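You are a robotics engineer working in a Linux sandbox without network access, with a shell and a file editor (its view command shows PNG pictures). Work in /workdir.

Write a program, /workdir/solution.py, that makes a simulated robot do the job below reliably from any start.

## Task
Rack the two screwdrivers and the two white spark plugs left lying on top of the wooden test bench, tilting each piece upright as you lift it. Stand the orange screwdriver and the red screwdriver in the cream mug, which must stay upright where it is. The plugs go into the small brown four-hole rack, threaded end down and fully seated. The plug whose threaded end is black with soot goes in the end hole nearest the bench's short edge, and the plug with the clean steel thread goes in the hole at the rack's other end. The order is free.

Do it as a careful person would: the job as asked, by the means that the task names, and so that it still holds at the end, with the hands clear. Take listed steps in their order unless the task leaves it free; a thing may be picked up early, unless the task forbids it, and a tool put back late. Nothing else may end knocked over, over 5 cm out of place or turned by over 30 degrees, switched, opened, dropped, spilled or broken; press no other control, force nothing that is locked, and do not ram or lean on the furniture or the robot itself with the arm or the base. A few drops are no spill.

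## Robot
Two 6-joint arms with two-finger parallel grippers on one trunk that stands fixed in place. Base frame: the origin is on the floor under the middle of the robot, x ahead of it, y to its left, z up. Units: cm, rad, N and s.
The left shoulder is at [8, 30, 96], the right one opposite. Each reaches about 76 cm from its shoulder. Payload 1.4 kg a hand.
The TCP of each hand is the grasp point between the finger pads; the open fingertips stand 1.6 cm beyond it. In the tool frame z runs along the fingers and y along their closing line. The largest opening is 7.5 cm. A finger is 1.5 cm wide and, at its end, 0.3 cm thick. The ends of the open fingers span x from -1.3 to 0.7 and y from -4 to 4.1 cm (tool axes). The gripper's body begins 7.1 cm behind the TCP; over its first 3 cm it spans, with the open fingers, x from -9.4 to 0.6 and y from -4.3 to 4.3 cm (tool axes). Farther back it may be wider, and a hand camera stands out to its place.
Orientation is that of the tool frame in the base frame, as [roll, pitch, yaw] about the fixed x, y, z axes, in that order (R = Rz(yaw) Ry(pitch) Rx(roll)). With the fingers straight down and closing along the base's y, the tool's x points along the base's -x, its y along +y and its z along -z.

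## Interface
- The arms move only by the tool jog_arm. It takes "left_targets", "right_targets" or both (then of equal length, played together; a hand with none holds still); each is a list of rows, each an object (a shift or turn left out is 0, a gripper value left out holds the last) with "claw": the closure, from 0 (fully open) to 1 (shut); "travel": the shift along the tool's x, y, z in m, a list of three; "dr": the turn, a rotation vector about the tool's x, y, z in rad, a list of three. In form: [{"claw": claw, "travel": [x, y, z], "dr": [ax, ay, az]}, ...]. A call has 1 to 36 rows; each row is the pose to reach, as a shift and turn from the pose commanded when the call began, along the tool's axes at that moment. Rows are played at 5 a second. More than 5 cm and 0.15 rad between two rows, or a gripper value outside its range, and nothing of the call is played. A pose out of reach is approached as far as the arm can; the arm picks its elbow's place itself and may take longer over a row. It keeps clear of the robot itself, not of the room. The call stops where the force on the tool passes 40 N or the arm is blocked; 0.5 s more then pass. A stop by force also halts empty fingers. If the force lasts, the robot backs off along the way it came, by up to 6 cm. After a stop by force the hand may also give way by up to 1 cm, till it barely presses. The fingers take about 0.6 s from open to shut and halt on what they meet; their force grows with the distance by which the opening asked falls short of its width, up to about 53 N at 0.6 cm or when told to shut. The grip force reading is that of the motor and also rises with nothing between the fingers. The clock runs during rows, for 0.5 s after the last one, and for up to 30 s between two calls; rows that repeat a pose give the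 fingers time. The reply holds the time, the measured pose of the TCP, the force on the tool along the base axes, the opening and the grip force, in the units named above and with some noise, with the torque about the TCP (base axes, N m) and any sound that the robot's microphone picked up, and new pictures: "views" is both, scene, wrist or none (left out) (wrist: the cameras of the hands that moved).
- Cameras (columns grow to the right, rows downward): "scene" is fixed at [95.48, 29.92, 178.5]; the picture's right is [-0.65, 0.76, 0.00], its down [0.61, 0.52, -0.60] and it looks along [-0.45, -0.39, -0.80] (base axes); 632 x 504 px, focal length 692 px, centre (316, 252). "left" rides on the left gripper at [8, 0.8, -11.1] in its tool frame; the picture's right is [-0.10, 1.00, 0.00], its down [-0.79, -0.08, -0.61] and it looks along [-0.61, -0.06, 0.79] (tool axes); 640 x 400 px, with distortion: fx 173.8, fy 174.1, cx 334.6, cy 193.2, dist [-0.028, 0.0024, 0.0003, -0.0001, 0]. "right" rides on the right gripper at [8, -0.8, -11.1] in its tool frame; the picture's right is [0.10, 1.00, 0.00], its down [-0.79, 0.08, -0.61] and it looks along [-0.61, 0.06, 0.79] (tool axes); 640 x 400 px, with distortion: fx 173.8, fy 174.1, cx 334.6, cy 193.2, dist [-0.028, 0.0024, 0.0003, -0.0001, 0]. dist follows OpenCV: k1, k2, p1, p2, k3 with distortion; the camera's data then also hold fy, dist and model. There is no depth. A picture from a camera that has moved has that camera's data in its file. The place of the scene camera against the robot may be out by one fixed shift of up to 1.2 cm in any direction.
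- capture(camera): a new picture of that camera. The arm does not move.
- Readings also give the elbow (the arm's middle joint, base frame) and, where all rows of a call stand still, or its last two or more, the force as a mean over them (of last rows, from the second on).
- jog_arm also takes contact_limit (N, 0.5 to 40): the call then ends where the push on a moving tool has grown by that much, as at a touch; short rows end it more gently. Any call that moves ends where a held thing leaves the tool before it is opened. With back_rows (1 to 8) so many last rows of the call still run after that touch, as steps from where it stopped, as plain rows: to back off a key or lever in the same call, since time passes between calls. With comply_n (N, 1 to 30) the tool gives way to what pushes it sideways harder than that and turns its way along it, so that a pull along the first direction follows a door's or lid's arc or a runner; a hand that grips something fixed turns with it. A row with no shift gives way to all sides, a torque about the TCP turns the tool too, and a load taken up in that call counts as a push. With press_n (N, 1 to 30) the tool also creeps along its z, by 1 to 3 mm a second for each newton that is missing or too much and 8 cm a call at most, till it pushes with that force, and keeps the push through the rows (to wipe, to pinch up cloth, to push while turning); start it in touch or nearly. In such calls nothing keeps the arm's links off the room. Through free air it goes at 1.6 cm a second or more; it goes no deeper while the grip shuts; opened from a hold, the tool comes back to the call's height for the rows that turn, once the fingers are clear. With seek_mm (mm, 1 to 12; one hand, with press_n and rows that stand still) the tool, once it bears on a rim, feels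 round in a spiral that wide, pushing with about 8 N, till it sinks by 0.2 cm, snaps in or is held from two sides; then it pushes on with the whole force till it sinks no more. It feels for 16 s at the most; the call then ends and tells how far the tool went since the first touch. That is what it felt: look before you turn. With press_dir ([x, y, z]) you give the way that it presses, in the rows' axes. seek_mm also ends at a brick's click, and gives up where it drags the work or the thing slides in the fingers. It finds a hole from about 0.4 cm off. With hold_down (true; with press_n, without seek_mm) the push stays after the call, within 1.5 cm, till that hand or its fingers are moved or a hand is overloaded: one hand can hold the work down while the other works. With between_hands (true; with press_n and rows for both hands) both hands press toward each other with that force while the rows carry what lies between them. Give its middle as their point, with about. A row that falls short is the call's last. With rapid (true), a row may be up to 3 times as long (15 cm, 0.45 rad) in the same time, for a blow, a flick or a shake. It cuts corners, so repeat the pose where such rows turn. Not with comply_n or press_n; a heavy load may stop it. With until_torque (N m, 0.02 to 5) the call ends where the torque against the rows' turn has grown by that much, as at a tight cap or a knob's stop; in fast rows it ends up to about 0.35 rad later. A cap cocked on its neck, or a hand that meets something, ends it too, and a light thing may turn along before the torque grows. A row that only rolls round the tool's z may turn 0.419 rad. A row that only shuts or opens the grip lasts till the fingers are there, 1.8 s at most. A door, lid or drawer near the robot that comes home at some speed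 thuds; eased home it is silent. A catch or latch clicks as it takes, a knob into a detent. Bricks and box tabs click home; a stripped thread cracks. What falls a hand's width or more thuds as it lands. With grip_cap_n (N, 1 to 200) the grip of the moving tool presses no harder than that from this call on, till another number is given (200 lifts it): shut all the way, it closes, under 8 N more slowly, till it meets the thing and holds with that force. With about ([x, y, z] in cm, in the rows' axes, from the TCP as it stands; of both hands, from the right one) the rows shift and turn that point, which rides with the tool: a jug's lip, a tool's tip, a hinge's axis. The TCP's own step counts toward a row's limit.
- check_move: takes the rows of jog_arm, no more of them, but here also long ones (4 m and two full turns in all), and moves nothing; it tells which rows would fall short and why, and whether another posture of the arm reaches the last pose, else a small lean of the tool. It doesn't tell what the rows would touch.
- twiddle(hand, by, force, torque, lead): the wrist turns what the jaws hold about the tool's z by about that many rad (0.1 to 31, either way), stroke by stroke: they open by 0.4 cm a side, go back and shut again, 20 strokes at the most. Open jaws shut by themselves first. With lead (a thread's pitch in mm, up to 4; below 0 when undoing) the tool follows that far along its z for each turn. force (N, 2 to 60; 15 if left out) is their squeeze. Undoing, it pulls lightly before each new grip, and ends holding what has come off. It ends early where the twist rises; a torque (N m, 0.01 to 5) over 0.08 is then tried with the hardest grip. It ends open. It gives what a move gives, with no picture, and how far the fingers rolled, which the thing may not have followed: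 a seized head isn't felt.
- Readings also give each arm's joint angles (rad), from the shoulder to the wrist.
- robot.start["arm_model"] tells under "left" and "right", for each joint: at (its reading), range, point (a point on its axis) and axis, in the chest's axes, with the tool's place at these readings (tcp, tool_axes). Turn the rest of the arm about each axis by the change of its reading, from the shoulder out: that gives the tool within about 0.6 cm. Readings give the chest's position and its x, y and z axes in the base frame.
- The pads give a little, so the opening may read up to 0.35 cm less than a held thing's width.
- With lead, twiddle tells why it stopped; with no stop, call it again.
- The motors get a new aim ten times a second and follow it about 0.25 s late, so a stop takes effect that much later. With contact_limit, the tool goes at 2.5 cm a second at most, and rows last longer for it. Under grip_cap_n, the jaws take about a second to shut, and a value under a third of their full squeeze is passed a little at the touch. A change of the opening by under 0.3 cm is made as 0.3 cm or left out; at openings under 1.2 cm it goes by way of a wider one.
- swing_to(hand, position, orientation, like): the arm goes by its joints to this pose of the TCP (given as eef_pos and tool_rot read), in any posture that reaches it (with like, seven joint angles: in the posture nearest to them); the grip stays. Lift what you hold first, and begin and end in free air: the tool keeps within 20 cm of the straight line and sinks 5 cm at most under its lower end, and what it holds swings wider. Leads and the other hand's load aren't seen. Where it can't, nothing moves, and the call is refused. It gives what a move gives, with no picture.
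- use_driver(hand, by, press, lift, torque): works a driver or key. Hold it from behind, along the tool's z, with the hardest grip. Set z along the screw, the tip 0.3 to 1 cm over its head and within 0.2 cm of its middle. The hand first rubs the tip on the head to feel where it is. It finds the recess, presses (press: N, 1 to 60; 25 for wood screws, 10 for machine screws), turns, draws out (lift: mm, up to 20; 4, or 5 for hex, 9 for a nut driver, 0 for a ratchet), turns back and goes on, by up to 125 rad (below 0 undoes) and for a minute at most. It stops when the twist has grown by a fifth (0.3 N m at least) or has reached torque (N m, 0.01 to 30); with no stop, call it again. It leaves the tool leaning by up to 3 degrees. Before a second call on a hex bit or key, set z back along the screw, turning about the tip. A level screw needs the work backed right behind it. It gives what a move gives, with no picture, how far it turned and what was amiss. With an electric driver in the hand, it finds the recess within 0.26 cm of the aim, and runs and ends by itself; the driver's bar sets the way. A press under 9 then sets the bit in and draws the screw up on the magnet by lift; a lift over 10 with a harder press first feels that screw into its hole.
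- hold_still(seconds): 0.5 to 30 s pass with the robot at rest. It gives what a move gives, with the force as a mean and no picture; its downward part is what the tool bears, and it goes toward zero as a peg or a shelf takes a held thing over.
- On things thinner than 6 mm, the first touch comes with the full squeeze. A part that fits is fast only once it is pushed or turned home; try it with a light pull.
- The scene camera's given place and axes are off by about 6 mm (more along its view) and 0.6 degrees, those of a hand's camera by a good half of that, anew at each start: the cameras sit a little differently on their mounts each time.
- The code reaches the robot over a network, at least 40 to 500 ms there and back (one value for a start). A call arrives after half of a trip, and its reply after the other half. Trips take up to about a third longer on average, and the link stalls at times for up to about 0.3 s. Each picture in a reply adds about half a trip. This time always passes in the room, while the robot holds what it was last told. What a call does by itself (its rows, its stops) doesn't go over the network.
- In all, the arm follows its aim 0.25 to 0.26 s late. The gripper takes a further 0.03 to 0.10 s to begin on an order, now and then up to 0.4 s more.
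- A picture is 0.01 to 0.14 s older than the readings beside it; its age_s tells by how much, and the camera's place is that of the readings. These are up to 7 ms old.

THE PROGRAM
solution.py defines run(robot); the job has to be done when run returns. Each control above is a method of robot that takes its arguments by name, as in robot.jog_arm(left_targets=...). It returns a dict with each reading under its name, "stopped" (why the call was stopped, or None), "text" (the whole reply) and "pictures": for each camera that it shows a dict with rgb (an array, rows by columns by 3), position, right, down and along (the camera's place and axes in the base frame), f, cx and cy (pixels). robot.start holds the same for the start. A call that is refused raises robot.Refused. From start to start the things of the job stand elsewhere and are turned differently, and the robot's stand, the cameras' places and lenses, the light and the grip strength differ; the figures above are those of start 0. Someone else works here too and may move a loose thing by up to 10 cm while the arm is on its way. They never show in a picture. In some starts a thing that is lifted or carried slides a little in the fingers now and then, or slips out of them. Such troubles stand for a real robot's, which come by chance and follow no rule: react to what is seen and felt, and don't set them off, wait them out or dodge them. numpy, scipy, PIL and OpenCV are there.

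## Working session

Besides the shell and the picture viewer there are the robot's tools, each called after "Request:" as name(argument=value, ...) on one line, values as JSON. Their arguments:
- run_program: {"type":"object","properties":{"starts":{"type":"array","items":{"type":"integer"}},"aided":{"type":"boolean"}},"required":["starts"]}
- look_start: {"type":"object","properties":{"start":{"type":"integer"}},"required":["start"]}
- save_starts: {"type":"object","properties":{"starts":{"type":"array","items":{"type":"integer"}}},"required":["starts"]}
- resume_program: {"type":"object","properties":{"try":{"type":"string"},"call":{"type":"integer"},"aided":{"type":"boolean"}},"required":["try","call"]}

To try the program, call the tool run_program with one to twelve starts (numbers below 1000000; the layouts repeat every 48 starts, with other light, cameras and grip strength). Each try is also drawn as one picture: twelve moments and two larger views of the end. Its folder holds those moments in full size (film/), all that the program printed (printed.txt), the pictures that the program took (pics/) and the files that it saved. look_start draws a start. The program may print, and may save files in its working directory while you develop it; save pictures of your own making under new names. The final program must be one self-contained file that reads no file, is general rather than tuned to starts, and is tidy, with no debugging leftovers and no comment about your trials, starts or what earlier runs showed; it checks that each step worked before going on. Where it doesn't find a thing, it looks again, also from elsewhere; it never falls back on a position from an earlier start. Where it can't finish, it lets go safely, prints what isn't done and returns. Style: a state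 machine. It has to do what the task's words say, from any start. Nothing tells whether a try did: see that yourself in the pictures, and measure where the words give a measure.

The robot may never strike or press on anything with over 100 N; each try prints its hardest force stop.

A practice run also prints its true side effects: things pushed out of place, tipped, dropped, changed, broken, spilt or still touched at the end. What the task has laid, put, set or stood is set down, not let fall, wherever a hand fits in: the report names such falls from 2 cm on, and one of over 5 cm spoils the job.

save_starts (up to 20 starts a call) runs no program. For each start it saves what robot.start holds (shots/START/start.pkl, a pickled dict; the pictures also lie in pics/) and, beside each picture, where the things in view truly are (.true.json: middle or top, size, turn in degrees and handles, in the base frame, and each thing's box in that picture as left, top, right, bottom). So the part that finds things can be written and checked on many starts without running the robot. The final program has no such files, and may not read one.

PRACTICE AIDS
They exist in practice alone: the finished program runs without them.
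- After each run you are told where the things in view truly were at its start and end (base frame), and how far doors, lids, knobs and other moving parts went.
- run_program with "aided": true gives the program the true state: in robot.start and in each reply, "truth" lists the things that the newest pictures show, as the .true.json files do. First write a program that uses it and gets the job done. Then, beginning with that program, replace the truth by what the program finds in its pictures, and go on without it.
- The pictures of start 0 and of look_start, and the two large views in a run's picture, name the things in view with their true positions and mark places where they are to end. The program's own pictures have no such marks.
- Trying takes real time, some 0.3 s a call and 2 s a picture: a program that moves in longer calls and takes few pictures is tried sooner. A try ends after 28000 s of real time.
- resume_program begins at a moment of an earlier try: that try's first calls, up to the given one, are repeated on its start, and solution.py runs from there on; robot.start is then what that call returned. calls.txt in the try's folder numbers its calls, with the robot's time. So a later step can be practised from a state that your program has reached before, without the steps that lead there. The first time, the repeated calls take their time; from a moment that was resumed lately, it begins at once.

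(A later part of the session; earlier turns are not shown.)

```bash
cd /workdir/dev; cat src/3_*
```

```text
# ----------------------------------------------------------------------------------------------
# Finding things in pictures
# ----------------------------------------------------------------------------------------------

RED, ORANGE, WHITE, METAL, CREAM = range(5)


def ramp(value, none, full):
    return np.clip((value - none) / (full - none), 0, 1)


def wood_colour(cameras):
    """The bench top's colour as this camera renders it, from pictures whose pose is known."""
    middle = GRID[75:225:3, 150:350:3]
    colours = np.concatenate([sample(camera.rgb, camera.project(middle))[camera.shows(middle)]
                              for camera in cameras])
    return np.median(colours, 0)


class View:
    """A placed camera's picture, read against the wood's colour, and the spheres that may block it."""

    def __init__(self, camera, wood):
        self.camera, self.blockers = camera, NOTHING
        self.shade = (camera.rgb / wood.mean()).astype(np.float32)
        self.light = np.log(self.shade.mean(2) + 0.1)
        red, green, blue = np.moveaxis(np.log((blur(camera.rgb, 0.6) + 8) / (wood + 8)), -1, 0)
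        warm, yellow = red - green, green - blue
        pale = -(warm + yellow) / np.log((wood[0] + 8) / (wood[2] + 8))
        self.looks = np.dstack([
            ramp(warm, 0.2, 0.5) * ramp(yellow, 0.05, -0.1),
            ramp(warm, 0.08, 0.24) * ramp(yellow, -0.06, 0.08) * ramp(red, -0.7, -0.3),
            ramp(pale, 0.3, 0.6) * ramp(blue, 0.35, 0.8),
            ramp(pale, 0.15, 0.55),
            ramp(warm, -0.04, -0.14) * ramp(blue, -0.4, 0.1)]).astype(np.float32)

    def behind(self, spheres):
        """This view with more in the way; what lies right at the camera is the camera itself."""
        view = copy.copy(self)
        view.blockers = np.r_[self.blockers, spheres[length(spheres[:, :3] - self.camera.eye) > spheres[:, 3] + 3.5]]
        return view

    def pixel_size(self, points):
        return length(points - self.camera.eye) / self.camera.focal[0]

    def clear(self, points):
        """Which of these points the camera can see."""
        return self.camera.frames(points) & unblocked(self.camera.eye, points, self.blockers)


class Shape:
    """A round thing along z from its lower end: parts of (from, to, radius, radius, look, weight)."""

    def __init__(self, parts, step):
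        self.parts, self.colour = parts, max(parts, key=lambda part: part[5])[4]
        limbs, ends = [], []
        for i, (low, high, first, last, look, weight) in enumerate(parts):
            count = max(2, round((high - low) / step))
            for share, side in itertools.product((np.arange(count) + 0.5) / count, (-1, 1)):
                radius = first + share * (last - first)
                limbs.append((low + share * (high - low), radius, radius, side * np.pi / 2, 0, look, weight, i))
            below = parts[i - 1][3] if i else 0
            above = parts[i + 1][2] if i + 1 < len(parts) else 0
            for height, radius, other, outward in ((low, first, below, -1), (high, last, above, 1)):
                for angle in (-0.6, 0, 0.6) if other < radius or look == WHITE else ():
                    ends.append((height, radius, other, angle, outward, look, weight, i))
        self.height, self.radius, self.other, self.angle, self.outward, look, self.weight, part = np.array(limbs + ends).T
        self.look, self.in_part = look.astype(int), part == np.arange(len(parts))[:, None]

    def outline(self, poses, eye):
        """Points on the edges that an eye sees, and the directions that lead out of each part there."""
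        axis = poses[:, None, :3, 2]
        centres = poses[:, None, :3, 3] + self.height[:, None] * axis
        toward = unit(eye - centres)
        tilt = dot(toward, axis)
        side = unit(np.cross(axis, toward))
        facing = tilt * self.outward > 0
        radius = np.where(facing, self.radius, np.maximum(self.radius, self.other))
        front = np.where(facing & (self.other == 0), -1, 1) * np.cos(self.angle)
        points = centres + radius[..., None] * (front[..., None] * np.cross(side, axis)
                                                + np.sin(self.angle)[:, None] * side)
        lengthwise = self.outward[:, None] * unit(axis - tilt[..., None] * toward)
        return points, np.where(self.outward[:, None] == 0, np.sign(self.angle)[:, None] * side, lengthwise)

    def evidence(self, view, poses, reach):
        """For each pose and edge point: how the looks change across it, and how sharp an edge it is."""
        points, normals = self.outline(poses, view.camera.eye)
        reach = np.maximum(reach, 1.1 * view.pixel_size(points))
        inner = view.camera.project(points - normals * np.minimum(reach, self.radius)[..., None])
        outer = view.camera.project(points + normals * reach[..., None])
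        looks = (sample(view.looks, inner) - sample(view.looks, outer))[:, np.arange(len(self.look)), self.look]
        return looks, np.log1p(length(sample(view.shade, inner) - sample(view.shade, outer)) / 0.2)

    def visible(self, view, pose):
        """The edge points' shares of the whole outline, 0 for those that are hidden."""
        return self.weight / self.weight.sum() * view.clear(self.outline(pose[None], view.camera.eye)[0][0])

    def quality(self, view, pose, seen):
        """How well all the parts stand out: about 1 for the thing itself; what is hidden counts as 0.6."""
        clues = self.evidence(view, pose[None], 0.3)[0][0] + 0.4 * self.evidence(view, pose[None], 0.0)[1][0]
        shares = self.in_part @ seen
        parts = self.in_part @ (seen * clues) / np.maximum(shares, 1e-6)
        return 0.6 * np.exp(np.log(np.maximum(parts, 0.05) / 0.6) @ shares)


PLUG = Shape([(0.1, 2.0, 0.69, 0.69, METAL, 1.0), (2.0, 3.0, 0.95, 0.95, METAL, 1.0), (3.0, 4.0, 1.15, 1.15, METAL, 0.6),
              (4.0, 7.3, 0.69, 0.48, WHITE, 1.3), (7.3, 8.25, 0.26, 0.26, METAL, 0.5)], 0.5)
DRIVERS = {look: Shape([(0.0, 6.8, 0.25, 0.3, METAL, 0.9), (6.8, 16.75, 1.4, 1.4, look, 1.0)], 1.1)
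           for look in (RED, ORANGE)}
MUG_RADIUS, MUG_HEIGHT, MUG_BORE, MUG_FLOOR = 3.9, 9.5, 3.5, 1.0
HANDLE_ARC = np.array([(5.2, -1.5), (6.3, -2.1), (7.1, -3.3), (7.2, -4.6), (6.8, -5.9), (5.8, -6.8)])


def varied(pose, pivot, steps):
    """A thing's pose after shifts along its own axes and tilts about a point on its z axis."""
    turns = turn_of(np.c_[steps[:, 3:], np.zeros(len(steps))])
    return pose @ pose_of(turns, steps[:, :3] + pivot * (UP - turns[..., 2]))


def fit(shape, views, pose, pivot, spread, in_sight=0.55):
    """The pose near this one that the views bear out best, and its quality, for which that share has to be in sight."""
    spread = np.array(spread, float)
    free = np.flatnonzero(spread)
    views = [(view, shape.visible(view, pose)) for view in views if view.pixel_size(pose[:3, 3]) < 0.3]
    views = [(view, seen) for view, seen in views if seen.sum() > 0.25]
    if not views:
        return pose, 0.0

    def poses_for(draws):
        return varied(pose, pivot, draws @ np.diag(spread)[free])

    def score(draws):
        total = -0.02 * dot(draws, draws)
        for view, weight in views:
            looks, edges = shape.evidence(view, poses_for(draws), reach)
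            total = total + (looks * (2.0 if reach else 0.5) + edges) @ weight
        return total

    best = np.zeros(len(free))
    for reach, scale in ((0.4, 1.0), (0.0, 0.3)):
        best, _ = climb(score, best, np.full(len(free), scale), rounds=7, count=96)
    found = poses_for(best[None])[0]
    quality = sum(shape.quality(view, found, seen) * seen.sum() for view, seen in views)
    return found, quality / max(sum(seen.sum() for _, seen in views), in_sight)


def fit_held(shape, views, pose, pivot):
    """The pose of a piece between the fingers, which may have slid along them or along itself."""
    spread = np.array([0.6, 0.05, 0.6, 0.01, 0.03])
    views = [(view, shape.visible(view, pose) * (1 + np.abs(shape.outward))) for view in views]

    def score(draws, reach=0.0):
        total = -0.02 * dot(draws, draws)
        for view, weight in views:
            looks, edges = shape.evidence(view, varied(pose, pivot, draws * spread), reach)
            total = total + (looks * (shape.look == shape.colour) + edges) @ weight
        return total

    slides = np.stack(combinations(np.linspace(-3.6, 3.6, 25), [0], np.linspace(-3.6, 3.6, 37), [0], [0]), -1)
    best, _ = climb(score, slides[score(slides, 0.15).argmax()], [0.3, 1.0, 0.2, 1.0, 0.7], rounds=7, count=96)
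    return varied(pose, pivot, best[None] * spread)[0]


def search(shape, view, poses, count):
    """The few of many poses that a view bears out best, no two of them alike."""
    if not len(poses):
        return []
    scores = shape.evidence(view, poses, 0.6)[0] @ shape.weight
    ends = carry(poses, np.outer([0, shape.parts[-1][1]], UP))
    chosen = []
    while len(chosen) < count and scores.max() > 0.1 * shape.weight.sum():
        best = np.argmax(scores)
        chosen.append(poses[best])
        scores[length(ends - ends[best]).max(1) < 4] = 0
    return chosen


def rim_evidence(view, centres, inside, outside):
    """How much brighter a level rim is than what lies within and without, at points all round it."""
    outward = level(np.linspace(0, 2 * np.pi, 20, endpoint=False))
    middle = centres[..., None, :] + outward * (inside + outside) / 2
    normal = unit(np.cross(np.cross(UP, outward), view.camera.eye - middle))
    normal *= np.sign(dot(normal, outward))[..., None] * 1.1 * view.pixel_size(middle)[..., None]
    half = outward * (outside - inside) / 2

    def step(edge, across):
        return (sample(view.light, view.camera.project(edge - across))
                - sample(view.light, view.camera.project(edge + across)))

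    return step(middle - half, -normal), step(middle + half, normal), middle


SLEEVE_BORE, SLEEVE_RADIUS, HOLE_PITCH = 1.2, 1.8, 5.0
HOLE_FLOOR, SLEEVE_TOP = BENCH + 1.2, BENCH + 3.6
HOLES = np.outer(np.arange(4) * HOLE_PITCH, [1.0, 0.0, 0.0])


def sleeve_evidence(view, centres):
    within, without, points = rim_evidence(view, centres, SLEEVE_BORE, SLEEVE_RADIUS)
    return np.tanh(within) + 0.3 * np.tanh(without), points


def mug_evidence(view, centres):
    within, without, points = rim_evidence(view, centres, MUG_BORE, MUG_RADIUS)
    pale = sample(view.looks, view.camera.project(points))[..., CREAM]
    return (np.tanh(within / 0.25) + np.tanh(without / 0.25)) * (0.15 + 0.35 * pale), points


def fit_rims(evidence, views, centres_for, spread):
    """The parameters for which the views best bear out some rims, and how clear the faintest is (0 to 1)."""
    start = np.zeros(len(spread))
    seen = np.array([view.clear(evidence(view, centres_for(start[None]))[1]) for view in views])

    def scores(draws):
        return (np.array([evidence(view, centres_for(draws))[0] for view in views]) * seen).mean(-1)

    if seen.mean((1, 2, 3)).max() < 0.2:
        return start, 0.0
    best, _ = climb(lambda draws: scores(draws).sum((0, 2)), start, spread, rounds=9, count=96)
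    return best, (scores(best[None]) / np.maximum(seen.mean(-1), 0.5)).max(0).min()


def fit_rack(views, rack):
    """Refine the rack's pose: its origin is the mouth of the hole nearest the robot's end of the bench."""
    def poses_for(draws):
        return rack @ pose_of(spin(2, draws[:, 2]), draws * [1, 1, 0])

    best, quality = fit_rims(sleeve_evidence, views, lambda draws: carry(poses_for(draws), HOLES), [0.4, 0.4, 0.016])
    return poses_for(best[None])[0], quality


def fit_mug(views, rim, spread=0.6):
    """Refine the place of the middle of the mug's rim."""
    best, quality = fit_rims(mug_evidence, views, lambda draws: rim + (draws @ np.eye(2, 3))[:, None], [spread] * 2)
    return rim + best @ np.eye(2, 3), quality


def search_rack(view):
    centres = GRID[::2, ::2] + (SLEEVE_TOP - BENCH) * UP
    seen = view.camera.shows(centres)
    scores = np.zeros(seen.shape, np.float32)
    scores[seen] = sleeve_evidence(view, centres[seen])[0].mean(-1)
    scores = cv2.dilate(scores, np.ones((2, 2)))
    best = (-np.inf, None)
    for turn in np.radians(np.arange(-30, 31, 2)):
        row = np.array([sample(scores, cell_of(centres + hole * HOLE_PITCH * level(turn)) / 2) for hole in range(4)])
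        total = row.mean(0) + row.min(0)
        if total.max() > best[0]:
            best = (total.max(), frame(centres.reshape(-1, 3)[total.argmax()], UP, level(turn)))
    return best[1]


def search_mug(view, centres):
    """The one of these places that looks most like the middle of the mug's rim."""
    around, down = combinations([-0.8, 0.0, 0.8], [1.5, 4.0, 6.5])
    wall = centres[:, None] + MUG_RADIUS * level(heading(view.camera.eye - centres)[:, None] + around) - down[:, None] * UP
    cream = sample(view.looks, view.camera.project(wall))[..., CREAM].mean(1) * view.camera.frames(centres)
    likely = cream >= 0.3 * cream.max()
    return centres[likely][(mug_evidence(view, centres[likely])[0].mean(-1) * (0.5 + cream[likely])).argmax()]


def colour_spots(view, look, height, size):
    """The places at that height where the view shows most of a colour, in a patch of about that size."""
    places = GRID[::2, ::2] + (height - BENCH) * UP
    strength = blur(sample(view.looks[..., look], view.camera.project(places)) * view.camera.frames(places),
                    size / (2 * CELL))
    peaks = (strength == cv2.dilate(strength, np.ones((5, 5)))) & (strength > 0.06)
    spots = places[peaks][np.argsort(-strength[peaks])]
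    return spots[view.clear(spots) & (view.pixel_size(spots) < 0.26)]


def handle_points(rim, turn):
    return rim + HANDLE_ARC[:, :1] * level(turn)[..., None, :] + HANDLE_ARC[:, 1:] * UP


def handle_heading(views, rim):
    """Which way the mug's handle points."""
    turns = np.radians(np.arange(0, 360, 8))
    body = rim - np.outer([1.5, 4.0, 6.5], UP)
    total = np.zeros(len(turns))
    for view in views:
        points = [handle_points(rim, turns + aside) for aside in (0, -0.35, 0.35)]
        sight = unit(points[0] - view.camera.eye)
        apart = (length(np.cross(sight[..., None, :], body - view.camera.eye)) > MUG_RADIUS + 0.4).all(-1)
        on, left, right = (sample(view.looks, view.camera.project(p))[..., CREAM] for p in points)
        total += ((on - 0.25 * (left + right) - 0.35) * apart * view.clear(points[0])).sum(1)
    return turns[np.argmax(total + 0.5 * (np.roll(total, 1) + np.roll(total, -1)))]


def thread_shade(view, pose):
    """How bright a plug's thread is beside its hexagon and insulator; None where it cannot be seen."""
    shades = []
    for low, high, radius in ((0.4, 1.5, 0.45), (2.2, 3.9, 0.6), (4.6, 6.2, 0.35)):
        heights, across = combinations(np.linspace(low, high, 6), np.linspace(-radius, radius, 7))
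        points = carry(pose, np.outer(heights, UP))
        toward = unit(view.camera.eye - points)
        side = unit(np.cross(pose[:3, 2], toward))
        points += across[:, None] * side + radius * np.cross(side, pose[:3, 2])
        if view.clear(points).mean() < 0.8 or abs(toward[0] @ pose[:3, 2]) > 0.8:
            return None
        shades.append(np.log(sample(view.shade, view.camera.project(points))[:, 1].mean() + 0.02))
    return shades[0] - (shades[1] + shades[2]) / 2
```

```bash
cd /workdir/dev; cat src/4_* src/5_*
```

```text
# ----------------------------------------------------------------------------------------------
# The pieces, the room around them, and planning
# ----------------------------------------------------------------------------------------------

@dataclass(eq=False)
class Kind:
    """How one sort of piece lies and can be gripped; places along it count from its tip."""
    rest: float             # height of its axis when it lies on the bench
    middle: float           # middle of its coloured part
    body: np.ndarray        # spheres that cover it
    stand_spots: tuple      # where to grip it to stand it up
    stand_leans: tuple      # and how far the fingers then lean toward its tip, in degrees
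    carry_spots: tuple      # where to grip it to lay it elsewhere
    openings: tuple         # finger openings to come down with, the roomier one first
    widths: tuple           # least and most that the opening reads with it in the grip
    weight: float           # in N
    slack: float            # a seeming slide in the fingers that is within the cameras' error
    seen: float             # the least quality of a fit that counts as seeing it


def beads(heights, radii):
    return np.c_[np.outer(heights, UP), radii]


SPARK_PLUG = Kind(1.04, 5.0, beads([0.5, 1.4, 2.4, 3.5, 4.8, 5.7, 6.6, 7.3, 8.1],
                                   [0.8, 0.8, 1.0, 1.25, 0.75, 0.7, 0.6, 0.55, 0.4]),
                  (5.7,), (26, 31, 36), (3.5,), (3.8, 3.0), (0.55, 2.7), 0.5, 0.35, 0.5)
SCREWDRIVER = Kind(1.3, 12.0, beads([0.3, 1.5, 2.7, 3.9, 5.1, 6.3, 8.2, 9.7, 11.2, 12.7, 14.2, 15.8],
                                    [0.4] * 6 + [1.55] * 6),
                   (12.0, 13.5), (-8, 2, 12, 22, 32), (11.5,), (5.2, 4.3), (2.0, 3.4), 0.68, 1.0, 0.65)


@dataclass(eq=False)
class Piece:
    name: str
    kind: Kind
    shape: Shape
    hole: int = None        # a plug's hole in the rack
    pose: np.ndarray = None  # origin at the tip, z toward the other end; None while it is not found
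    placed: bool = False
    in_the_way: bool = False
    tries: int = 0

    def spheres(self, pose):
        return moved_spheres(pose, self.kind.body)


def moved_spheres(pose, spheres):
    centres = carry(pose, spheres[..., :3])
    return np.concatenate([centres, np.broadcast_to(spheres[..., 3:], centres.shape[:-1] + (1,))], -1)


FINGER = np.array([(x, thickness / 2, z, thickness / 2) for z, belly, back, thickness, count in (
    (1.42, -0.75, 0.45, 0.36, 3), (0.7, -1.5, 0.4, 0.5, 4), (-0.3, -2.4, 0.35, 0.65, 4),
    (-1.6, -3.5, 0.15, 1.0, 4), (-3.2, -4.9, -0.2, 1.7, 4), (-5.2, -7.0, -0.6, 2.6, 4))
    for x in np.linspace(belly, back, count)])
PALM = np.array([(x, y, -8.6, 1.9) for x in (-8.0, -5.6, -3.2, -0.8) for y in (-3.0, 0.0, 3.0)]
                + [(-4.4, 0, -12.5, 3.2), (-4.4, 0, -16.6, 3.6), (2.0, 0, -13, 1.5), (5.0, 0, -13, 1.5),
                   (8.7, 0, -12.0, 2.5)])
PAD = np.array([-0.3, 0.0, 1.0])


def finger_spheres(opening):
    one = FINGER + np.multiply.outer(opening, [0, 0.5, 0, 0])[..., None, :]
    return np.concatenate([one, one * [1, -1, 1, 1]], -2)


def arm_spheres(tool, points):
    """Spheres over the gripper's body, the camera and the forearm."""
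    elbow, knuckle, wrist = (points[..., i, :] for i in (2, 3, 4))
    links = np.stack([elbow + share * (knuckle - elbow) for share in (0, 0.2, 0.4, 0.6, 0.8, 1)] + [wrist], -2)
    return np.concatenate([moved_spheres(tool, PALM), np.insert(links, 3, 3.8, axis=-1)], -2)


# What is fixed beside the rack, in the rack's frame: middle, half sizes, corner radius, height.
FIXTURES = {"plug tester": ((10.0, 34.0), (17.0, 15.0), 0.5, 12.0), "tester's jar": ((10.0, 34.0), (15.0, 11.0), 0.5, 22.0),
            "hitch ball": ((22.5, 11.0), (0.0, 0.0), 3.2, 11.0), "lamps": ((44.0, -1.0), (12.5, 1.0), 3.2, 4.5)}
BENCH_EDGES = np.array([(-14.0, -43.0), (60.0, 18.0)])


class Room:
    """What a hand and its load keep clear of; each obstacle is grown by the least gap it needs."""

    def __init__(self, rack, rim, handle, pieces):
        self.rack, self.pieces, self.blocks = rack, pieces, []
        for name, (middle, half, radius, height) in FIXTURES.items():
            self.add(name, rack, middle, half, radius, BENCH + height, 0.8)
        self.add("rack", rack, (1.5 * HOLE_PITCH, 0), (11.7, 3.1), 0, HOLE_FLOOR, 0.4)
        self.add("rack", rack, (1.5 * HOLE_PITCH, 0), (1.5 * HOLE_PITCH, 0), SLEEVE_RADIUS, SLEEVE_TOP, 0.4)
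        if rim is not None:
            mug = frame(rim, UP, level(handle))
            self.add("mug", mug, (0, 0), (0, 0), MUG_RADIUS, rim[2], 0.6)
            self.add("mug", mug, (5.3, 0), (1.3, 0), 1.1, rim[2] - 1.0, 0.6)

    def add(self, name, pose, middle, half, radius, top, gap):
        origin = pose[:2, 3] + pose[:2, :2] @ middle
        self.blocks.append((name, origin, pose[:2, :2], np.array(half), radius + gap, top + gap))

    def clearance(self, spheres, skip=()):
        """The smallest gap between each set of spheres and the obstacles, the bench top aside."""
        least = np.full(spheres.shape[:-1], 4.0)
        for name, origin, axes, half, radius, top in self.blocks:
            if name not in skip:
                near = spheres[..., 2] - spheres[..., 3] < top + 4
                close = spheres[near]
                aside = length(np.maximum(np.abs((close[:, :2] - origin) @ axes) - half, 0)) - radius
                above = close[:, 2] - top
                gap = np.where((aside > 0) & (above > 0), np.hypot(aside, above), np.maximum(aside, above))
                least[near] = np.minimum(least[near], gap - close[:, 3])
        for piece in self.pieces:
            if piece.name not in skip:
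                body = piece.spheres(piece.pose)
                near = length(spheres[..., :3] - body[:, :3].mean(0)) < 13 + spheres[..., 3]
                close = spheres[near]
                gap = (length(close[:, None, :3] - body[:, :3]) - body[:, 3]).min(-1) - close[:, 3]
                least[near] = np.minimum(least[near], gap - 0.5 if piece.placed else 1.5 * gap + 0.3)
        return least.min(-1)

    def inside_edges(self, points):
        """How far within the working part of the bench top these points are."""
        local = (points[..., :2] - self.rack[:2, 3]) @ self.rack[:2, :2]
        return np.minimum(local - BENCH_EDGES[0], BENCH_EDGES[1] - local).min(-1)


def penalty(value, least, ample):
    return np.where(value < least, np.inf, 6 * (1 - ramp(value, least, ample)) ** 2)


def lowest(spheres):
    return (spheres[..., 2] - spheres[..., 3]).min(-1)


def lying(kind, middle, turn):
    """The pose of a piece on the bench with its coloured part here and its tip pointing that way."""
    tip = middle * [1, 1, 0] + (BENCH + kind.rest) * UP + kind.middle * level(turn)
    return frame(tip, -level(turn), -UP)


def is_lying(pose):
    return pose[2, 2] < 0.7


def rolled(pose, angle):
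    return pose @ pose_of(spin(2, angle), np.zeros(3))


def grip_on(pose, spot, lean, flip, opening):
    """The tool pose that takes a piece along its x axis, and how far the fingertips pass its axis."""
    turn = frame(np.zeros(3), level(0 * lean) * np.cos(lean)[..., None] - UP * np.sin(lean)[..., None],
                 -flip[..., None] * UP)[..., :3, :3]
    tool = pose @ pose_of(turn, spot[..., None] * UP - turn @ PAD)
    fingers = moved_spheres(tool, finger_spheres(opening))
    inward = pose[..., :3, 0]
    passed = (dot(fingers[..., :3] - pose[..., None, :3, 3], inward[..., None, :]) + fingers[..., 3]).max(-1)
    deeper = np.minimum((lowest(fingers) - BENCH - 0.15) / np.maximum(-inward[..., 2], 1e-3), 1.15 - passed)
    return shifted(tool, deeper[..., None] * inward), passed + deeper


@dataclass
class Grasp:
    cost: float
    side: str
    on_piece: np.ndarray    # the tool's pose in the piece's frame
    inward: np.ndarray      # the way the fingers come in, in the piece's frame
    lift: np.ndarray        # the move that takes the piece clear, in the piece's frame
    opening: float


@dataclass
class Setdown:
    cost: float
    pose: np.ndarray        # where the piece is let go
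    back: np.ndarray        # from there to where it hovers first
    opening: float
    final: bool


HOVER = 4.5
RELAY_COST = 9.0


class Planner:
    """Chooses grips, places to let go and routes for one state of the room."""

    def __init__(self, calibration, room, rim):
        self.calibration, self.room, self.rim = calibration, room, rim

    def hand_clearance(self, side, q, opening, skip=()):
        tool, points, _ = self.calibration.chain(side, q)
        arm, fingers = arm_spheres(tool, points), moved_spheres(tool, finger_spheres(opening))
        gap = self.room.clearance(np.concatenate([arm, fingers], -2), skip)
        return np.minimum(gap, lowest(arm) - BENCH - 0.6)

    def reach_cost(self, side, tools, back, opening, skip=()):
        """The cost of tool poses that are come at from a hover; infinite where they cannot be."""
        cost = np.zeros(len(tools))
        back, opening = np.broadcast_to(back, (len(tools), 3)), np.broadcast_to(opening, len(tools))
        for share in (1, 0):
            rough = solve(side, shifted(tools, share * back))
            cost[joint_margin(rough) < -0.06] = np.inf
        for share in (1, 0):
            ok = np.flatnonzero(np.isfinite(cost))
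            q = self.calibration.joints(side, shifted(tools[ok], share * back[ok]))
            cost[ok] += 0.6 * penalty(joint_margin(q), 0.04, 0.22)
            q, ok = q[np.isfinite(cost[ok])], ok[np.isfinite(cost[ok])]
            cost[ok] += penalty(self.hand_clearance(side, q, opening[ok], skip), 0, 1.3)
        return cost

    def pick_cost(self, piece, side, poses, spot, lean, flip, opening):
        tools, passed = grip_on(poses, spot, lean, flip, opening)
        cost = self.reach_cost(side, tools, -HOVER * poses[..., :3, 0], opening, [piece.name])
        return cost + penalty(passed, 0.2, 0.85), tools

    def seats(self, piece):
        """Ways for a plug to stand in its hole."""
        seat = carry(self.room.rack, HOLES)[piece.hole] * [1, 1, 0] + HOLE_FLOOR * UP
        poses = frame(seat, UP, level(np.radians(np.arange(0, 360, 4))))
        return poses, np.tile((SLEEVE_TOP - HOLE_FLOOR + 1.5) * UP, (len(poses), 1)), np.zeros(len(poses))

    def stands(self, piece):
        """Ways for a screwdriver to stand in the mug; the first leans as it will rest, out of the second's way."""
        others = [other for other in self.room.pieces if other is not piece]
        place, lean, askew = combinations(np.radians(np.arange(0, 360, 15)), np.radians([9, 17, 25]),
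                                          np.radians([-50, 0, 50]))
        toward = level(place + askew)
        axis = UP * np.cos(lean)[:, None] + toward * np.sin(lean)[:, None]
        mouth = self.rim + 1.5 * level(place)
        tip = mouth - axis * (MUG_HEIGHT - MUG_FLOOR - 0.3) / axis[:, 2:]
        back = mouth - tip + 1.5 * axis
        poses = frame(tip, axis, toward)
        gap = np.min([self.room.clearance(piece.spheres(shifted(poses, share * back)), ["mug", piece.name])
                      for share in (0, 0.25, 0.5, 0.75, 1)], 0)
        needed = np.array([*carry(self.room.rack, HOLES)[[0, 3]], *[o.pose[:3, 3] for o in others if not o.placed]])
        crowding = length((self.rim + 5.5 * toward[:, None] - needed)[..., :2]).min(1)
        cost = penalty(gap, -1.6, 0.2) + np.abs(askew) + 4 * ramp(crowding, 13, 5)
        base = min(ARM_BASE.values(), key=lambda base: length(base - self.rim))
        if any(other.placed and other.hole is None for other in others):
            cost += 6 * (lean - lean.min())
        else:
            cost += 8 * (lean.max() - lean) + 12 * ramp(toward @ unit(base - self.rim), 0.0, 1.0) ** 2
        cost[length((tip - self.rim)[:, :2]) > MUG_BORE - 1.0] = np.inf
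        cost[length(tip + back + piece.kind.middle * axis - base) > REACH] = np.inf
        best = np.argsort(cost)[:90]
        way, turn = combinations(best[np.isfinite(cost[best])], np.radians(np.arange(0, 360, 12)))
        return frame(tip[way], axis[way], level(turn)), back[way], cost[way]

    def final_setdown(self, piece, side, on_piece, ways=None):
        """The best way to put a piece that is held like this where it belongs."""
        poses, back, cost = ways or (self.stands(piece) if piece.hole is None else self.seats(piece))
        opening = piece.kind.openings[0]
        if not len(poses):
            return Setdown(np.inf, None, None, opening, True)
        cost = cost + self.reach_cost(side, poses @ on_piece, back, opening, [piece.name])
        best = np.argmin(cost)
        return Setdown(cost[best], poses[best], back[best], opening, True)

    def final_grips(self, piece):
        """The grips from which a piece can be put in its place: side, spot, lean, flip and cost."""
        kind, grips = piece.kind, []
        ways = self.stands(piece) if piece.hole is None else self.seats(piece)
        flat = lying(kind, np.zeros(3), 0.0)
        for side, spot, lean, flip in itertools.product(SIDES, kind.stand_spots, np.radians(kind.stand_leans), (1, -1)):
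            tool, _ = grip_on(flat, np.array(spot), np.array(lean), np.array(flip), kind.openings[0])
            cost = self.final_setdown(piece, side, np.linalg.inv(flat) @ tool, ways).cost
            if np.isfinite(cost):
                grips.append((side, spot, lean, flip, cost))
        return sorted(grips, key=lambda grip: grip[-1])

    def relays(self, piece, grips):
        """Free places to lay a piece, with the cost of the rest of its way from each."""
        kind = piece.kind
        x, y, turn = combinations(np.arange(38, 62, 2.5), np.arange(-42, 26, 2.5), np.radians(np.arange(0, 360, 15)))
        poses = lying(kind, np.c_[x, y, 0 * x], turn)
        body = piece.spheres(poses)
        inside = self.room.inside_edges(body[..., :3])
        cost = penalty(inside[:, kind.body[:, 3] > 0.5].min(1), 2.5, 6.0) + penalty(inside.min(1), -3.0, 1.0) / 3
        cost += penalty(self.room.clearance(body, [piece.name]), 0.6, 2.5)
        poses, cost = poses[np.isfinite(cost)], cost[np.isfinite(cost)]
        onward = 40 + length(carry(poses, kind.middle * UP[None])[:, 0, :2] - [44, 0])
        for side, spot, lean, flip, last in [grip for side in SIDES for grip in [g for g in grips if g[0] == side][:4]]:
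            pick, _ = self.pick_cost(piece, side, poses, np.array(spot), np.array(lean), np.array(flip), kind.openings[0])
            onward = np.minimum(onward, 1.5 * pick + last)
        best = np.argsort(cost + onward)[:250]
        return poses[best], (cost + onward)[best] + RELAY_COST

    def relay_setdown(self, piece, side, on_piece, relays):
        """The best way to lay down a piece that is held like this."""
        poses, cost = relays
        opening = piece.kind.openings[0]
        if not len(poses):
            return Setdown(np.inf, None, None, opening, False)
        way, roll = combinations(np.arange(len(poses)), np.radians([0, -20, 20]))
        poses, cost = rolled(poses[way], roll - heading(on_piece[:3, 2])), cost[way] + 5 * np.abs(roll)
        fingers = moved_spheres(poses @ on_piece, finger_spheres(opening))
        drop = np.maximum(BENCH + 0.1 - lowest(fingers), 0.1)
        poses = shifted(poses, drop[:, None] * UP)
        cost = cost + penalty(-drop, -1.6, -0.2) + self.reach_cost(side, poses @ on_piece, HOVER * UP, opening, [piece.name])
        best = np.argmin(cost)
        return Setdown(cost[best], poses[best], HOVER * UP, opening, False)

    def grasps(self, piece, side, spots, leans, flips):
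        """The best roll and opening for each of these grips on a piece where it is now."""
        rolls = np.radians([0, -8, 8, -16, 16, -24, 24, -34, 34] if is_lying(piece.pose) else np.arange(0, 360, 10))
        which, roll, opening = combinations(np.arange(len(spots)), rolls, piece.kind.openings)
        poses = rolled(piece.pose, roll)
        cost, tools = self.pick_cost(piece, side, poses, spots[which], leans[which], flips[which], opening)
        cost += opening < piece.kind.openings[0]
        if is_lying(piece.pose):
            lift = -HOVER * level(roll)
            cost += 5 * np.abs(roll)
        else:
            lip = SLEEVE_TOP if piece.hole is not None else BENCH + MUG_HEIGHT
            lift = np.tile(((lip - piece.pose[2, 3]) / piece.pose[2, 2] + 1.5) * UP, (len(roll), 1))
            cost += self.reach_cost(side, tools, piece.pose[:3, :3] @ lift[0], opening, [piece.name])
        best = cost.reshape(len(spots), -1).argmin(1) + np.arange(len(spots)) * (len(cost) // len(spots))
        return [Grasp(cost[i], side, np.linalg.inv(piece.pose) @ tools[i], level(roll[i]), lift[i], opening[i])
                for i in best if np.isfinite(cost[i])]

    def grasp(self, piece):
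        """The grasp that begins the cheapest way of a piece to its place; None if there is no way."""
        grips, options = self.final_grips(piece), []
        for side, spot, lean, flip, last in grips:
            for grasp in self.grasps(piece, side, np.array([spot]), np.array([lean]), np.array([flip])):
                grasp.cost += last
                options.append(grasp)
        if grips and min((grasp.cost for grasp in options), default=np.inf) > RELAY_COST + grips[0][-1]:
            relays = self.relays(piece, grips)
            carrying = combinations(piece.kind.carry_spots, np.radians([-36, -24, -12, 0, 12, 24, 36]), [1, -1])
            for side in SIDES:
                for grasp in self.grasps(piece, side, *carrying):
                    grasp.cost += self.relay_setdown(piece, side, grasp.on_piece, relays).cost
                    options.append(grasp)
        return min((grasp for grasp in options if np.isfinite(grasp.cost)), key=lambda g: g.cost, default=None)

    def way_out(self, side, q, opening):
        """Joint angles along a short straight move that takes the open hand off what it let go."""
        tool = self.calibration.chain(side, q)[0]
        options = []
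        for rising in (0.0, 0.3, 0.6, 1.0, 2.0):
            way = unit(rising * UP - tool[:3, 2])
            path = self.calibration.joints(side, shifted(tool, np.outer([1.5, 3.0, 4.5, 6.0], way)))
            room = np.minimum(self.hand_clearance(side, path, opening), 2).mean()
            options.append((room + 40 * min(joint_margin(path).min() - 0.03, 0) - 0.5 * abs(rising - 0.3), path))
        path = max(options, key=lambda option: option[0])[1]
        return np.clip(path, JOINT_LOW + 0.03, JOINT_HIGH - 0.03)

    def route(self, side, start, goal, opening, load=None, skip=()):
        """Joint angles along a clear way between two postures, lifted at the shoulder as far as needed."""
        def gaps(path):
            tool = self.calibration.chain(side, path)[0]
            ends = moved_spheres(tool, finger_spheres(opening) if load is None else np.r_[finger_spheres(opening), load])
            return np.min([self.hand_clearance(side, path, opening, skip), self.room.clearance(ends, skip),
                           lowest(ends) - BENCH - 1.0], 0)

        first, last = gaps(np.array([start, goal]))
        options = []
        for before, after in sorted(itertools.product((0, 0.07, 0.15, 0.25, 0.4), repeat=2), key=sum):
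            corners = [start, start - before * np.eye(6)[1], goal - after * np.eye(6)[1], goal]
            path = np.concatenate([np.linspace(a, b, 2 + int(np.abs(b - a).max() / 0.03))[1:]
                                   for a, b in zip(corners, corners[1:])])
            need = np.minimum.reduce([first + 6 * length(path - start), last + 6 * length(path - goal),
                                      np.full(len(path), 2.5)])
            options.append(((gaps(path) - need).min(), corners))
            if options[-1][0] > -0.3:
                break
        return max(options, key=lambda option: option[0])[1]



# ----------------------------------------------------------------------------------------------
# Moving an arm
# ----------------------------------------------------------------------------------------------

PARKED = np.array([-0.45, -0.3, 1.8, 1.2, np.pi / 2, 0.0])
# How far the command has to lead each joint against its friction, and how far it gives per N cm.
FRICTION = np.array([0.0035, 0.014, 0.005, 0.006, 0.005, 0.0045])
GIVE = np.array([1.3, 1.3, 1.5, 10.0, 10.0, 10.0]) * 1e-4
ROWS_PER_CALL, TURN_PER_ROW = 24, 0.12


class Stopped(Exception):
    """A move ended before it was through."""


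class Arm:
    """One arm: its readings, what it was last told, and moves that allow for the joints' friction."""

    def __init__(self, robot, side):
        self.robot, self.side = robot, side
        self.read(robot.start)
        self.aim, self.opening, self.weight = self.q, FULL_OPENING, 0.0
        self.friction, self.bias = FRICTION, np.zeros(6)

    def read(self, reply):
        self.q = np.delete(np.array(reply[self.side + "_joint angles"], float), 2)
        self.width = reply[self.side + "_grip_width"]

    def jog(self, rows, **options):
        reply = self.robot.jog_arm(**{self.side + "_targets": rows}, **options)
        self.read(reply)
        if reply["stopped"] or any("out of reach" in key for key in reply):
            self.aim = self.q
            raise Stopped(reply["stopped"] or "out of reach")
        return reply

    def pictures(self, views):
        """Pictures with the arm at rest."""
        reply = self.jog([{"travel": [0.0, 0.0, 0.0]}], views=views)
        return [Camera(name, picture) for name, picture in reply["pictures"].items()]

    def set_opening(self, *openings):
        self.opening = openings[-1]
        self.jog([{"claw": float(1 - opening / FULL_OPENING)} for opening in openings + 2 * openings[-1:]])

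    def swing(self, q):
        """Go straight to a posture through free air, which also makes the command known again."""
        tool = chain(self.side, q)[0]
        self.read(self.robot.swing_to(
            hand=self.side, position=tool[:3, 3].tolist(), like=np.insert(q, 2, 0.0).tolist(),
            orientation=Rotation.from_matrix(tool[:3, :3]).as_euler("xyz").tolist()))
        self.aim, self.bias = q, np.zeros(6)

    def command_for(self, q, drive):
        """The command that brings the readings to q; drive tells which way each joint comes."""
        tool, points, axes = chain(self.side, q)
        lever = dot(axes, np.cross(tool[:3, 3] - points, -UP))
        return q + drive * self.friction + self.bias - self.weight * lever * GIVE

    def between(self, start, end, pace):
        """Joint angles for the rows from one command to another, with pace cm a row at most."""
        tools = chain(self.side, np.linspace(start, end, 11))[0]
        travel = length(np.diff(tools[:, :3, 3], axis=0)).max()
        turn = length(rotvec_of(tools[1:, :3, :3] @ np.swapaxes(tools[:-1, :3, :3], 1, 2))).max()
        return list(np.linspace(start, end, 1 + int(np.ceil(10 * max(travel / pace, turn / TURN_PER_ROW) - 0.05)))[1:])

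    def follow(self, corners, pace=4.0, free=True):
        """Take the readings through these joint angles; in free air, learn the friction from it."""
        aims, q = [self.aim], self.q
        drive = np.zeros(6)
        for corner in corners:
            if np.abs(corner - q).max() > 1e-4:
                drive = np.clip((corner - q) / 0.003, -1, 1)
                aims += self.between(aims[-1], self.command_for(q, drive), 4.0)
                aims += self.between(aims[-1], self.command_for(corner, drive), pace)
                q = corner
        for first in range(1, len(aims), ROWS_PER_CALL):
            batch = np.array(aims[first:first + ROWS_PER_CALL])
            steps = np.linalg.inv(chain(self.side, self.aim)[0]) @ chain(self.side, batch)[0]
            rows = [{"travel": (step[:3, 3] / 100).tolist(), "dr": rotvec_of(step[:3, :3]).tolist()} for step in steps]
            self.jog(rows + rows[-1:])
            self.aim = batch[-1]
        if free:
            short = (q - self.q) * (np.abs(drive) == 1)
            self.bias = np.clip(self.bias + 0.35 * short, -0.02, 0.02)
            self.friction = np.clip(self.friction + 0.12 * short * drive, 0.4 * FRICTION, 2 * FRICTION)

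    def settle(self, q, point, tolerance):
        """Correct the arm until a point in the tool frame is where these readings would put it."""
        for _ in range(3):
            here, there = carry(chain(self.side, np.array([self.q, q]))[0], point[None])[:, 0]
            note("settle", there - here)  # dev
            if length(there - here) < tolerance:
                return
            self.follow([q], 1.0)
```

```bash
cd /workdir/dev; cat src/6_*
```

```text
# ----------------------------------------------------------------------------------------------
# Keeping track of the bench
# ----------------------------------------------------------------------------------------------

RACK_SEEN, MUG_SEEN = 0.4, 0.2
SOOT_SHADE = -0.68


def reversed_pose(kind, pose):
    """A lying piece's pose turned end for end about its coloured part."""
    return lying(kind, carry(pose, kind.middle * UP[None])[0], heading(pose[:3, 2]))


def apart(piece, one, other):
    """How far the ends of a piece are apart in two poses."""
    ends = piece.kind.body[[0, -1], :3]
    return length(carry(one, ends) - carry(other, ends)).max()


class Bench:
    """What the pictures have told of the rack, the mug and the pieces."""

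    def __init__(self):
        self.rack = self.rim = self.held = None
        self.handle = 0.0
        self.pieces = [Piece("orange screwdriver", SCREWDRIVER, DRIVERS[ORANGE]),
                       Piece("red screwdriver", SCREWDRIVER, DRIVERS[RED]),
                       Piece("clean plug", SPARK_PLUG, PLUG, hole=3), Piece("sooty plug", SPARK_PLUG, PLUG, hole=0)]

    def room(self):
        return Room(self.rack, self.rim, self.handle,
                    [piece for piece in self.pieces if piece.pose is not None and piece is not self.held])

    def cover(self, *looked_for):
        """Spheres over everything that stands on the bench or is held, but for these."""
        cover = {"hitch ball": beads([2.5, 5.0, 8.0], [2.2, 2.2, 2.9]) + np.r_[
            carry(self.rack, np.array([(*FIXTURES["hitch ball"][0], BENCH - SLEEVE_TOP)]))[0], 0],
            "rack": np.insert(carry(self.rack, HOLES) - 1.2 * UP, 3, 1.6, axis=1)}
        if self.rim is not None:
            lip = self.rim + 3.4 * level(np.arange(14) * np.pi / 7) - 0.5 * UP
            cover["mug"] = np.r_[beads([-3.4, -6.0, -8.0], [4.0, 4.0, 3.9]) + np.r_[self.rim, 0], np.insert(lip, 3, 1.1, axis=1),
                                 np.insert(handle_points(self.rim, self.handle), 3, 1.2, axis=1)]
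        for piece in self.pieces:
            if piece.pose is not None and (piece.placed or piece is self.held):
                cover[piece.name] = piece.spheres(piece.pose)
        return np.concatenate([spheres for name, spheres in cover.items() if name not in looked_for])

    def hiding(self, views, *looked_for):
        return [view.behind(self.cover(*looked_for)) for view in views]

    def update(self, views, wanted):
        """Follow the mug, and the wanted pieces along with any that look the same."""
        self.follow_mug(views)
        for shape in dict.fromkeys(piece.shape for piece in wanted):
            pieces = [piece for piece in self.pieces if piece.shape is shape and piece is not self.held]
            self.follow_pieces(self.hiding(views, *[piece.name for piece in pieces]), pieces)

    def find_rack(self, views):
        """The rack is screwed down, so it is measured once; all four holes have to show."""
        guesses = [search_rack(view) for view in views[:3]]
        guesses += [shifted(guesses[0], step * HOLE_PITCH * guesses[0][:3, 0]) for step in (-1, 1)]
        fits = [fit_rack(views, guess) for guess in guesses]
        rack, quality = max(fits, key=lambda found: found[1])
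        note("rack", rack[:3, 3], [quality for _, quality in fits])  # dev
        if quality > RACK_SEEN:
            self.rack = rack

    def follow_mug(self, views):
        views = self.hiding(views, "mug")
        centres = GRID[::2, ::2].reshape(-1, 3) + MUG_HEIGHT * UP
        if self.rim is not None:
            centres = centres[length(centres - self.rim) < 13]
        empty = Room(self.rack, None, 0.0, [])
        foot = np.insert(centres - (MUG_HEIGHT - 1) * UP, 3, 2.5, axis=1)
        centres = centres[(empty.clearance(foot[:, None]) > 0) & (empty.inside_edges(centres) > 0)]
        fits = [fit_mug(views, search_mug(view, centres)) for view in views[:3]]
        if self.rim is not None:
            rim, quality = fit_mug(views, self.rim, 0.3)
            fits.append((rim, quality + 0.1))
        rim, quality = max(fits, key=lambda found: found[1])
        note("mug", rim, [quality for _, quality in fits])  # dev
        if quality > MUG_SEEN:
            if self.rim is None or length(rim - self.rim) > 1.5:
                self.handle = handle_heading(views, rim)
                for piece in self.pieces:
                    if piece.placed and piece.hole is None:
                        piece.pose = shifted(piece.pose, rim - self.rim)
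            self.rim = rim

    def lying_poses(self, piece, view):
        """Poses in which a piece might lie, going by where the view shows its colour."""
        kind, empty = piece.kind, Room(self.rack, self.rim, self.handle, [])
        spots = colour_spots(view, piece.shape.colour, BENCH + kind.rest, kind.middle / 8)
        free = empty.clearance(np.insert(spots, 3, 0.0, axis=1)[:, None], ["rack"]) > -1.0
        spots = spots[free & (empty.inside_edges(spots) > -2)][:8]
        spot, turn, along = combinations(np.arange(len(spots)), np.radians(np.arange(0, 360, 10)),
                                         np.array([-0.15, 0.0, 0.15]) * kind.middle)
        return lying(kind, spots[spot] + along[:, None] * level(turn), turn)

    def standing_poses(self, piece):
        """Poses in which a piece might stand in the rack or lean in the mug."""
        if piece.hole is not None:
            return frame(carry(self.rack, HOLES) * [1, 1, 0] + HOLE_FLOOR * UP, UP, level(0.0))
        if self.rim is None:
            return np.zeros((0, 4, 4))
        place, back, aside = combinations(np.radians(np.arange(0, 360, 15)), [1.2, 2.8], [-1.5, 0.0, 1.5])
        tip = (self.rim - (MUG_HEIGHT - MUG_FLOOR) * UP - back[:, None] * level(place)
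               + aside[:, None] * level(place + np.pi / 2))
        return frame(tip, self.rim + 2.0 * level(place) - tip, level(place))

    def refine(self, piece, views, pose, slack=1.0):
        """Fit a piece that lies or stands; heights are only trusted to two or more views."""
        deep = len(views) > 1
        if is_lying(pose):
            return fit(piece.shape, views, pose, piece.kind.middle, slack * np.array([0.0, 0.6, 0.7, 0.1, 0.0]))
        if piece.hole is None:
            spread = slack * np.array([0.5, 0.5, 0.3 * deep, 0.1, 0.1])
            return fit(piece.shape, views, pose, piece.kind.middle, spread, in_sight=0.37)
        seats = self.standing_poses(piece)
        seat = seats[length(seats[:, :3, 3] - pose[:3, 3]).argmin()]
        seat[2, 3] = max(pose[2, 3], HOLE_FLOOR)
        return fit(piece.shape, views, seat, SLEEVE_TOP - HOLE_FLOOR, (0.1, 0.1, 0.2 * deep, 0.1, 0.1))

    def follow_pieces(self, views, pieces):
        """Find the pieces of one shape anew; one that no view can see is left where it was."""
        sample_piece, shape = pieces[0], pieces[0].shape
        fits = []
        for piece in pieces:
            if piece.pose is not None:
                pose, quality = self.refine(piece, views, piece.pose, 0.6)
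                fits.append((pose, quality + 0.1 * (quality > piece.kind.seen)))
        for view in views:
            poses = search(shape, view, self.lying_poses(sample_piece, view), len(pieces) + 1)
            poses += [reversed_pose(sample_piece.kind, pose) for pose in poses]
            if any(piece.tries for piece in pieces):
                poses = search(shape, view, self.standing_poses(sample_piece), 2) + poses
            for pose in poses:
                if all(quality < 0.8 or apart(sample_piece, pose, known) > 2.0 for known, quality in fits):
                    fits.append(self.refine(sample_piece, views, pose))

        def overlaps(pose, others):
            middle = carry(pose, sample_piece.kind.middle * UP[None])
            return any(length(sample_piece.spheres(other)[:, :3] - middle).min() < 1.5 for other in others)

        known, found = [piece.pose for piece in pieces if piece.pose is not None], []
        for pose, quality in sorted(fits, key=lambda found: -found[1]):
            if quality > sample_piece.kind.seen and not overlaps(pose, [other for other, _ in found]):
                found.append((pose, quality + 0.3 * overlaps(pose, known)))
        found = [pose for pose, _ in sorted(found, key=lambda found: -found[1])]
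        note(shape.colour, [(np.round(pose[:3, 3], 1).tolist(), round(quality, 2)) for pose, quality in fits if quality > 0.4])  # dev
        self.assign(views, pieces, found[:len(pieces)])

    def assign(self, views, pieces, found):
        """Tell which piece is which, by the soot on the plugs' threads and by where each was."""
        shades = [self.shade(views, pose) if pieces[0].hole is not None else None for pose in found]
        note("shades", shades) if pieces[0].hole is not None else 0  # dev

        def doubt(piece, index):
            if index >= len(found):
                return 0.0
            moved = 15.0 if piece.pose is None else min(apart(piece, piece.pose, found[index]), 15.0)
            sootiness = 0.0 if shades[index] is None else SOOT_SHADE - shades[index]
            return moved / 40 + (sootiness if piece.hole else -sootiness)

        order = min(itertools.permutations(range(len(pieces))), key=lambda order: sum(map(doubt, pieces, order)))
        for piece, index in zip(pieces, order):
            if index < len(found):
                piece.pose = found[index]
            elif piece.pose is not None and any(self.in_plain_sight(piece, view) for view in views):
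                piece.pose = None
            piece.placed = piece.pose is not None and not piece.in_the_way and self.is_home(piece)

    @staticmethod
    def in_plain_sight(piece, view):
        near = view.pixel_size(piece.pose[:3, 3]) < 0.2
        return near and piece.shape.visible(view, piece.pose).sum() > 0.6

    @staticmethod
    def shade(views, pose):
        """A plug's thread shade in the view that shows it largest, or None."""
        shades = [thread_shade(view, pose) for view in sorted(views, key=lambda view: view.pixel_size(pose[:3, 3]))]
        return next((shade for shade in shades if shade is not None), None)

    def is_home(self, piece):
        tip = piece.pose[:3, 3]
        if is_lying(piece.pose):
            return False
        if piece.hole is None:
            mouth = tip + piece.pose[:3, 2] * (self.rim[2] - tip[2]) / piece.pose[2, 2]
            return length(mouth - self.rim) < MUG_BORE and tip[2] < BENCH + MUG_FLOOR + 2.5
        seat = carry(self.rack, HOLES)[piece.hole]
        return length((tip - seat)[:2]) < SLEEVE_RADIUS and tip[2] < HOLE_FLOOR + 0.4
```

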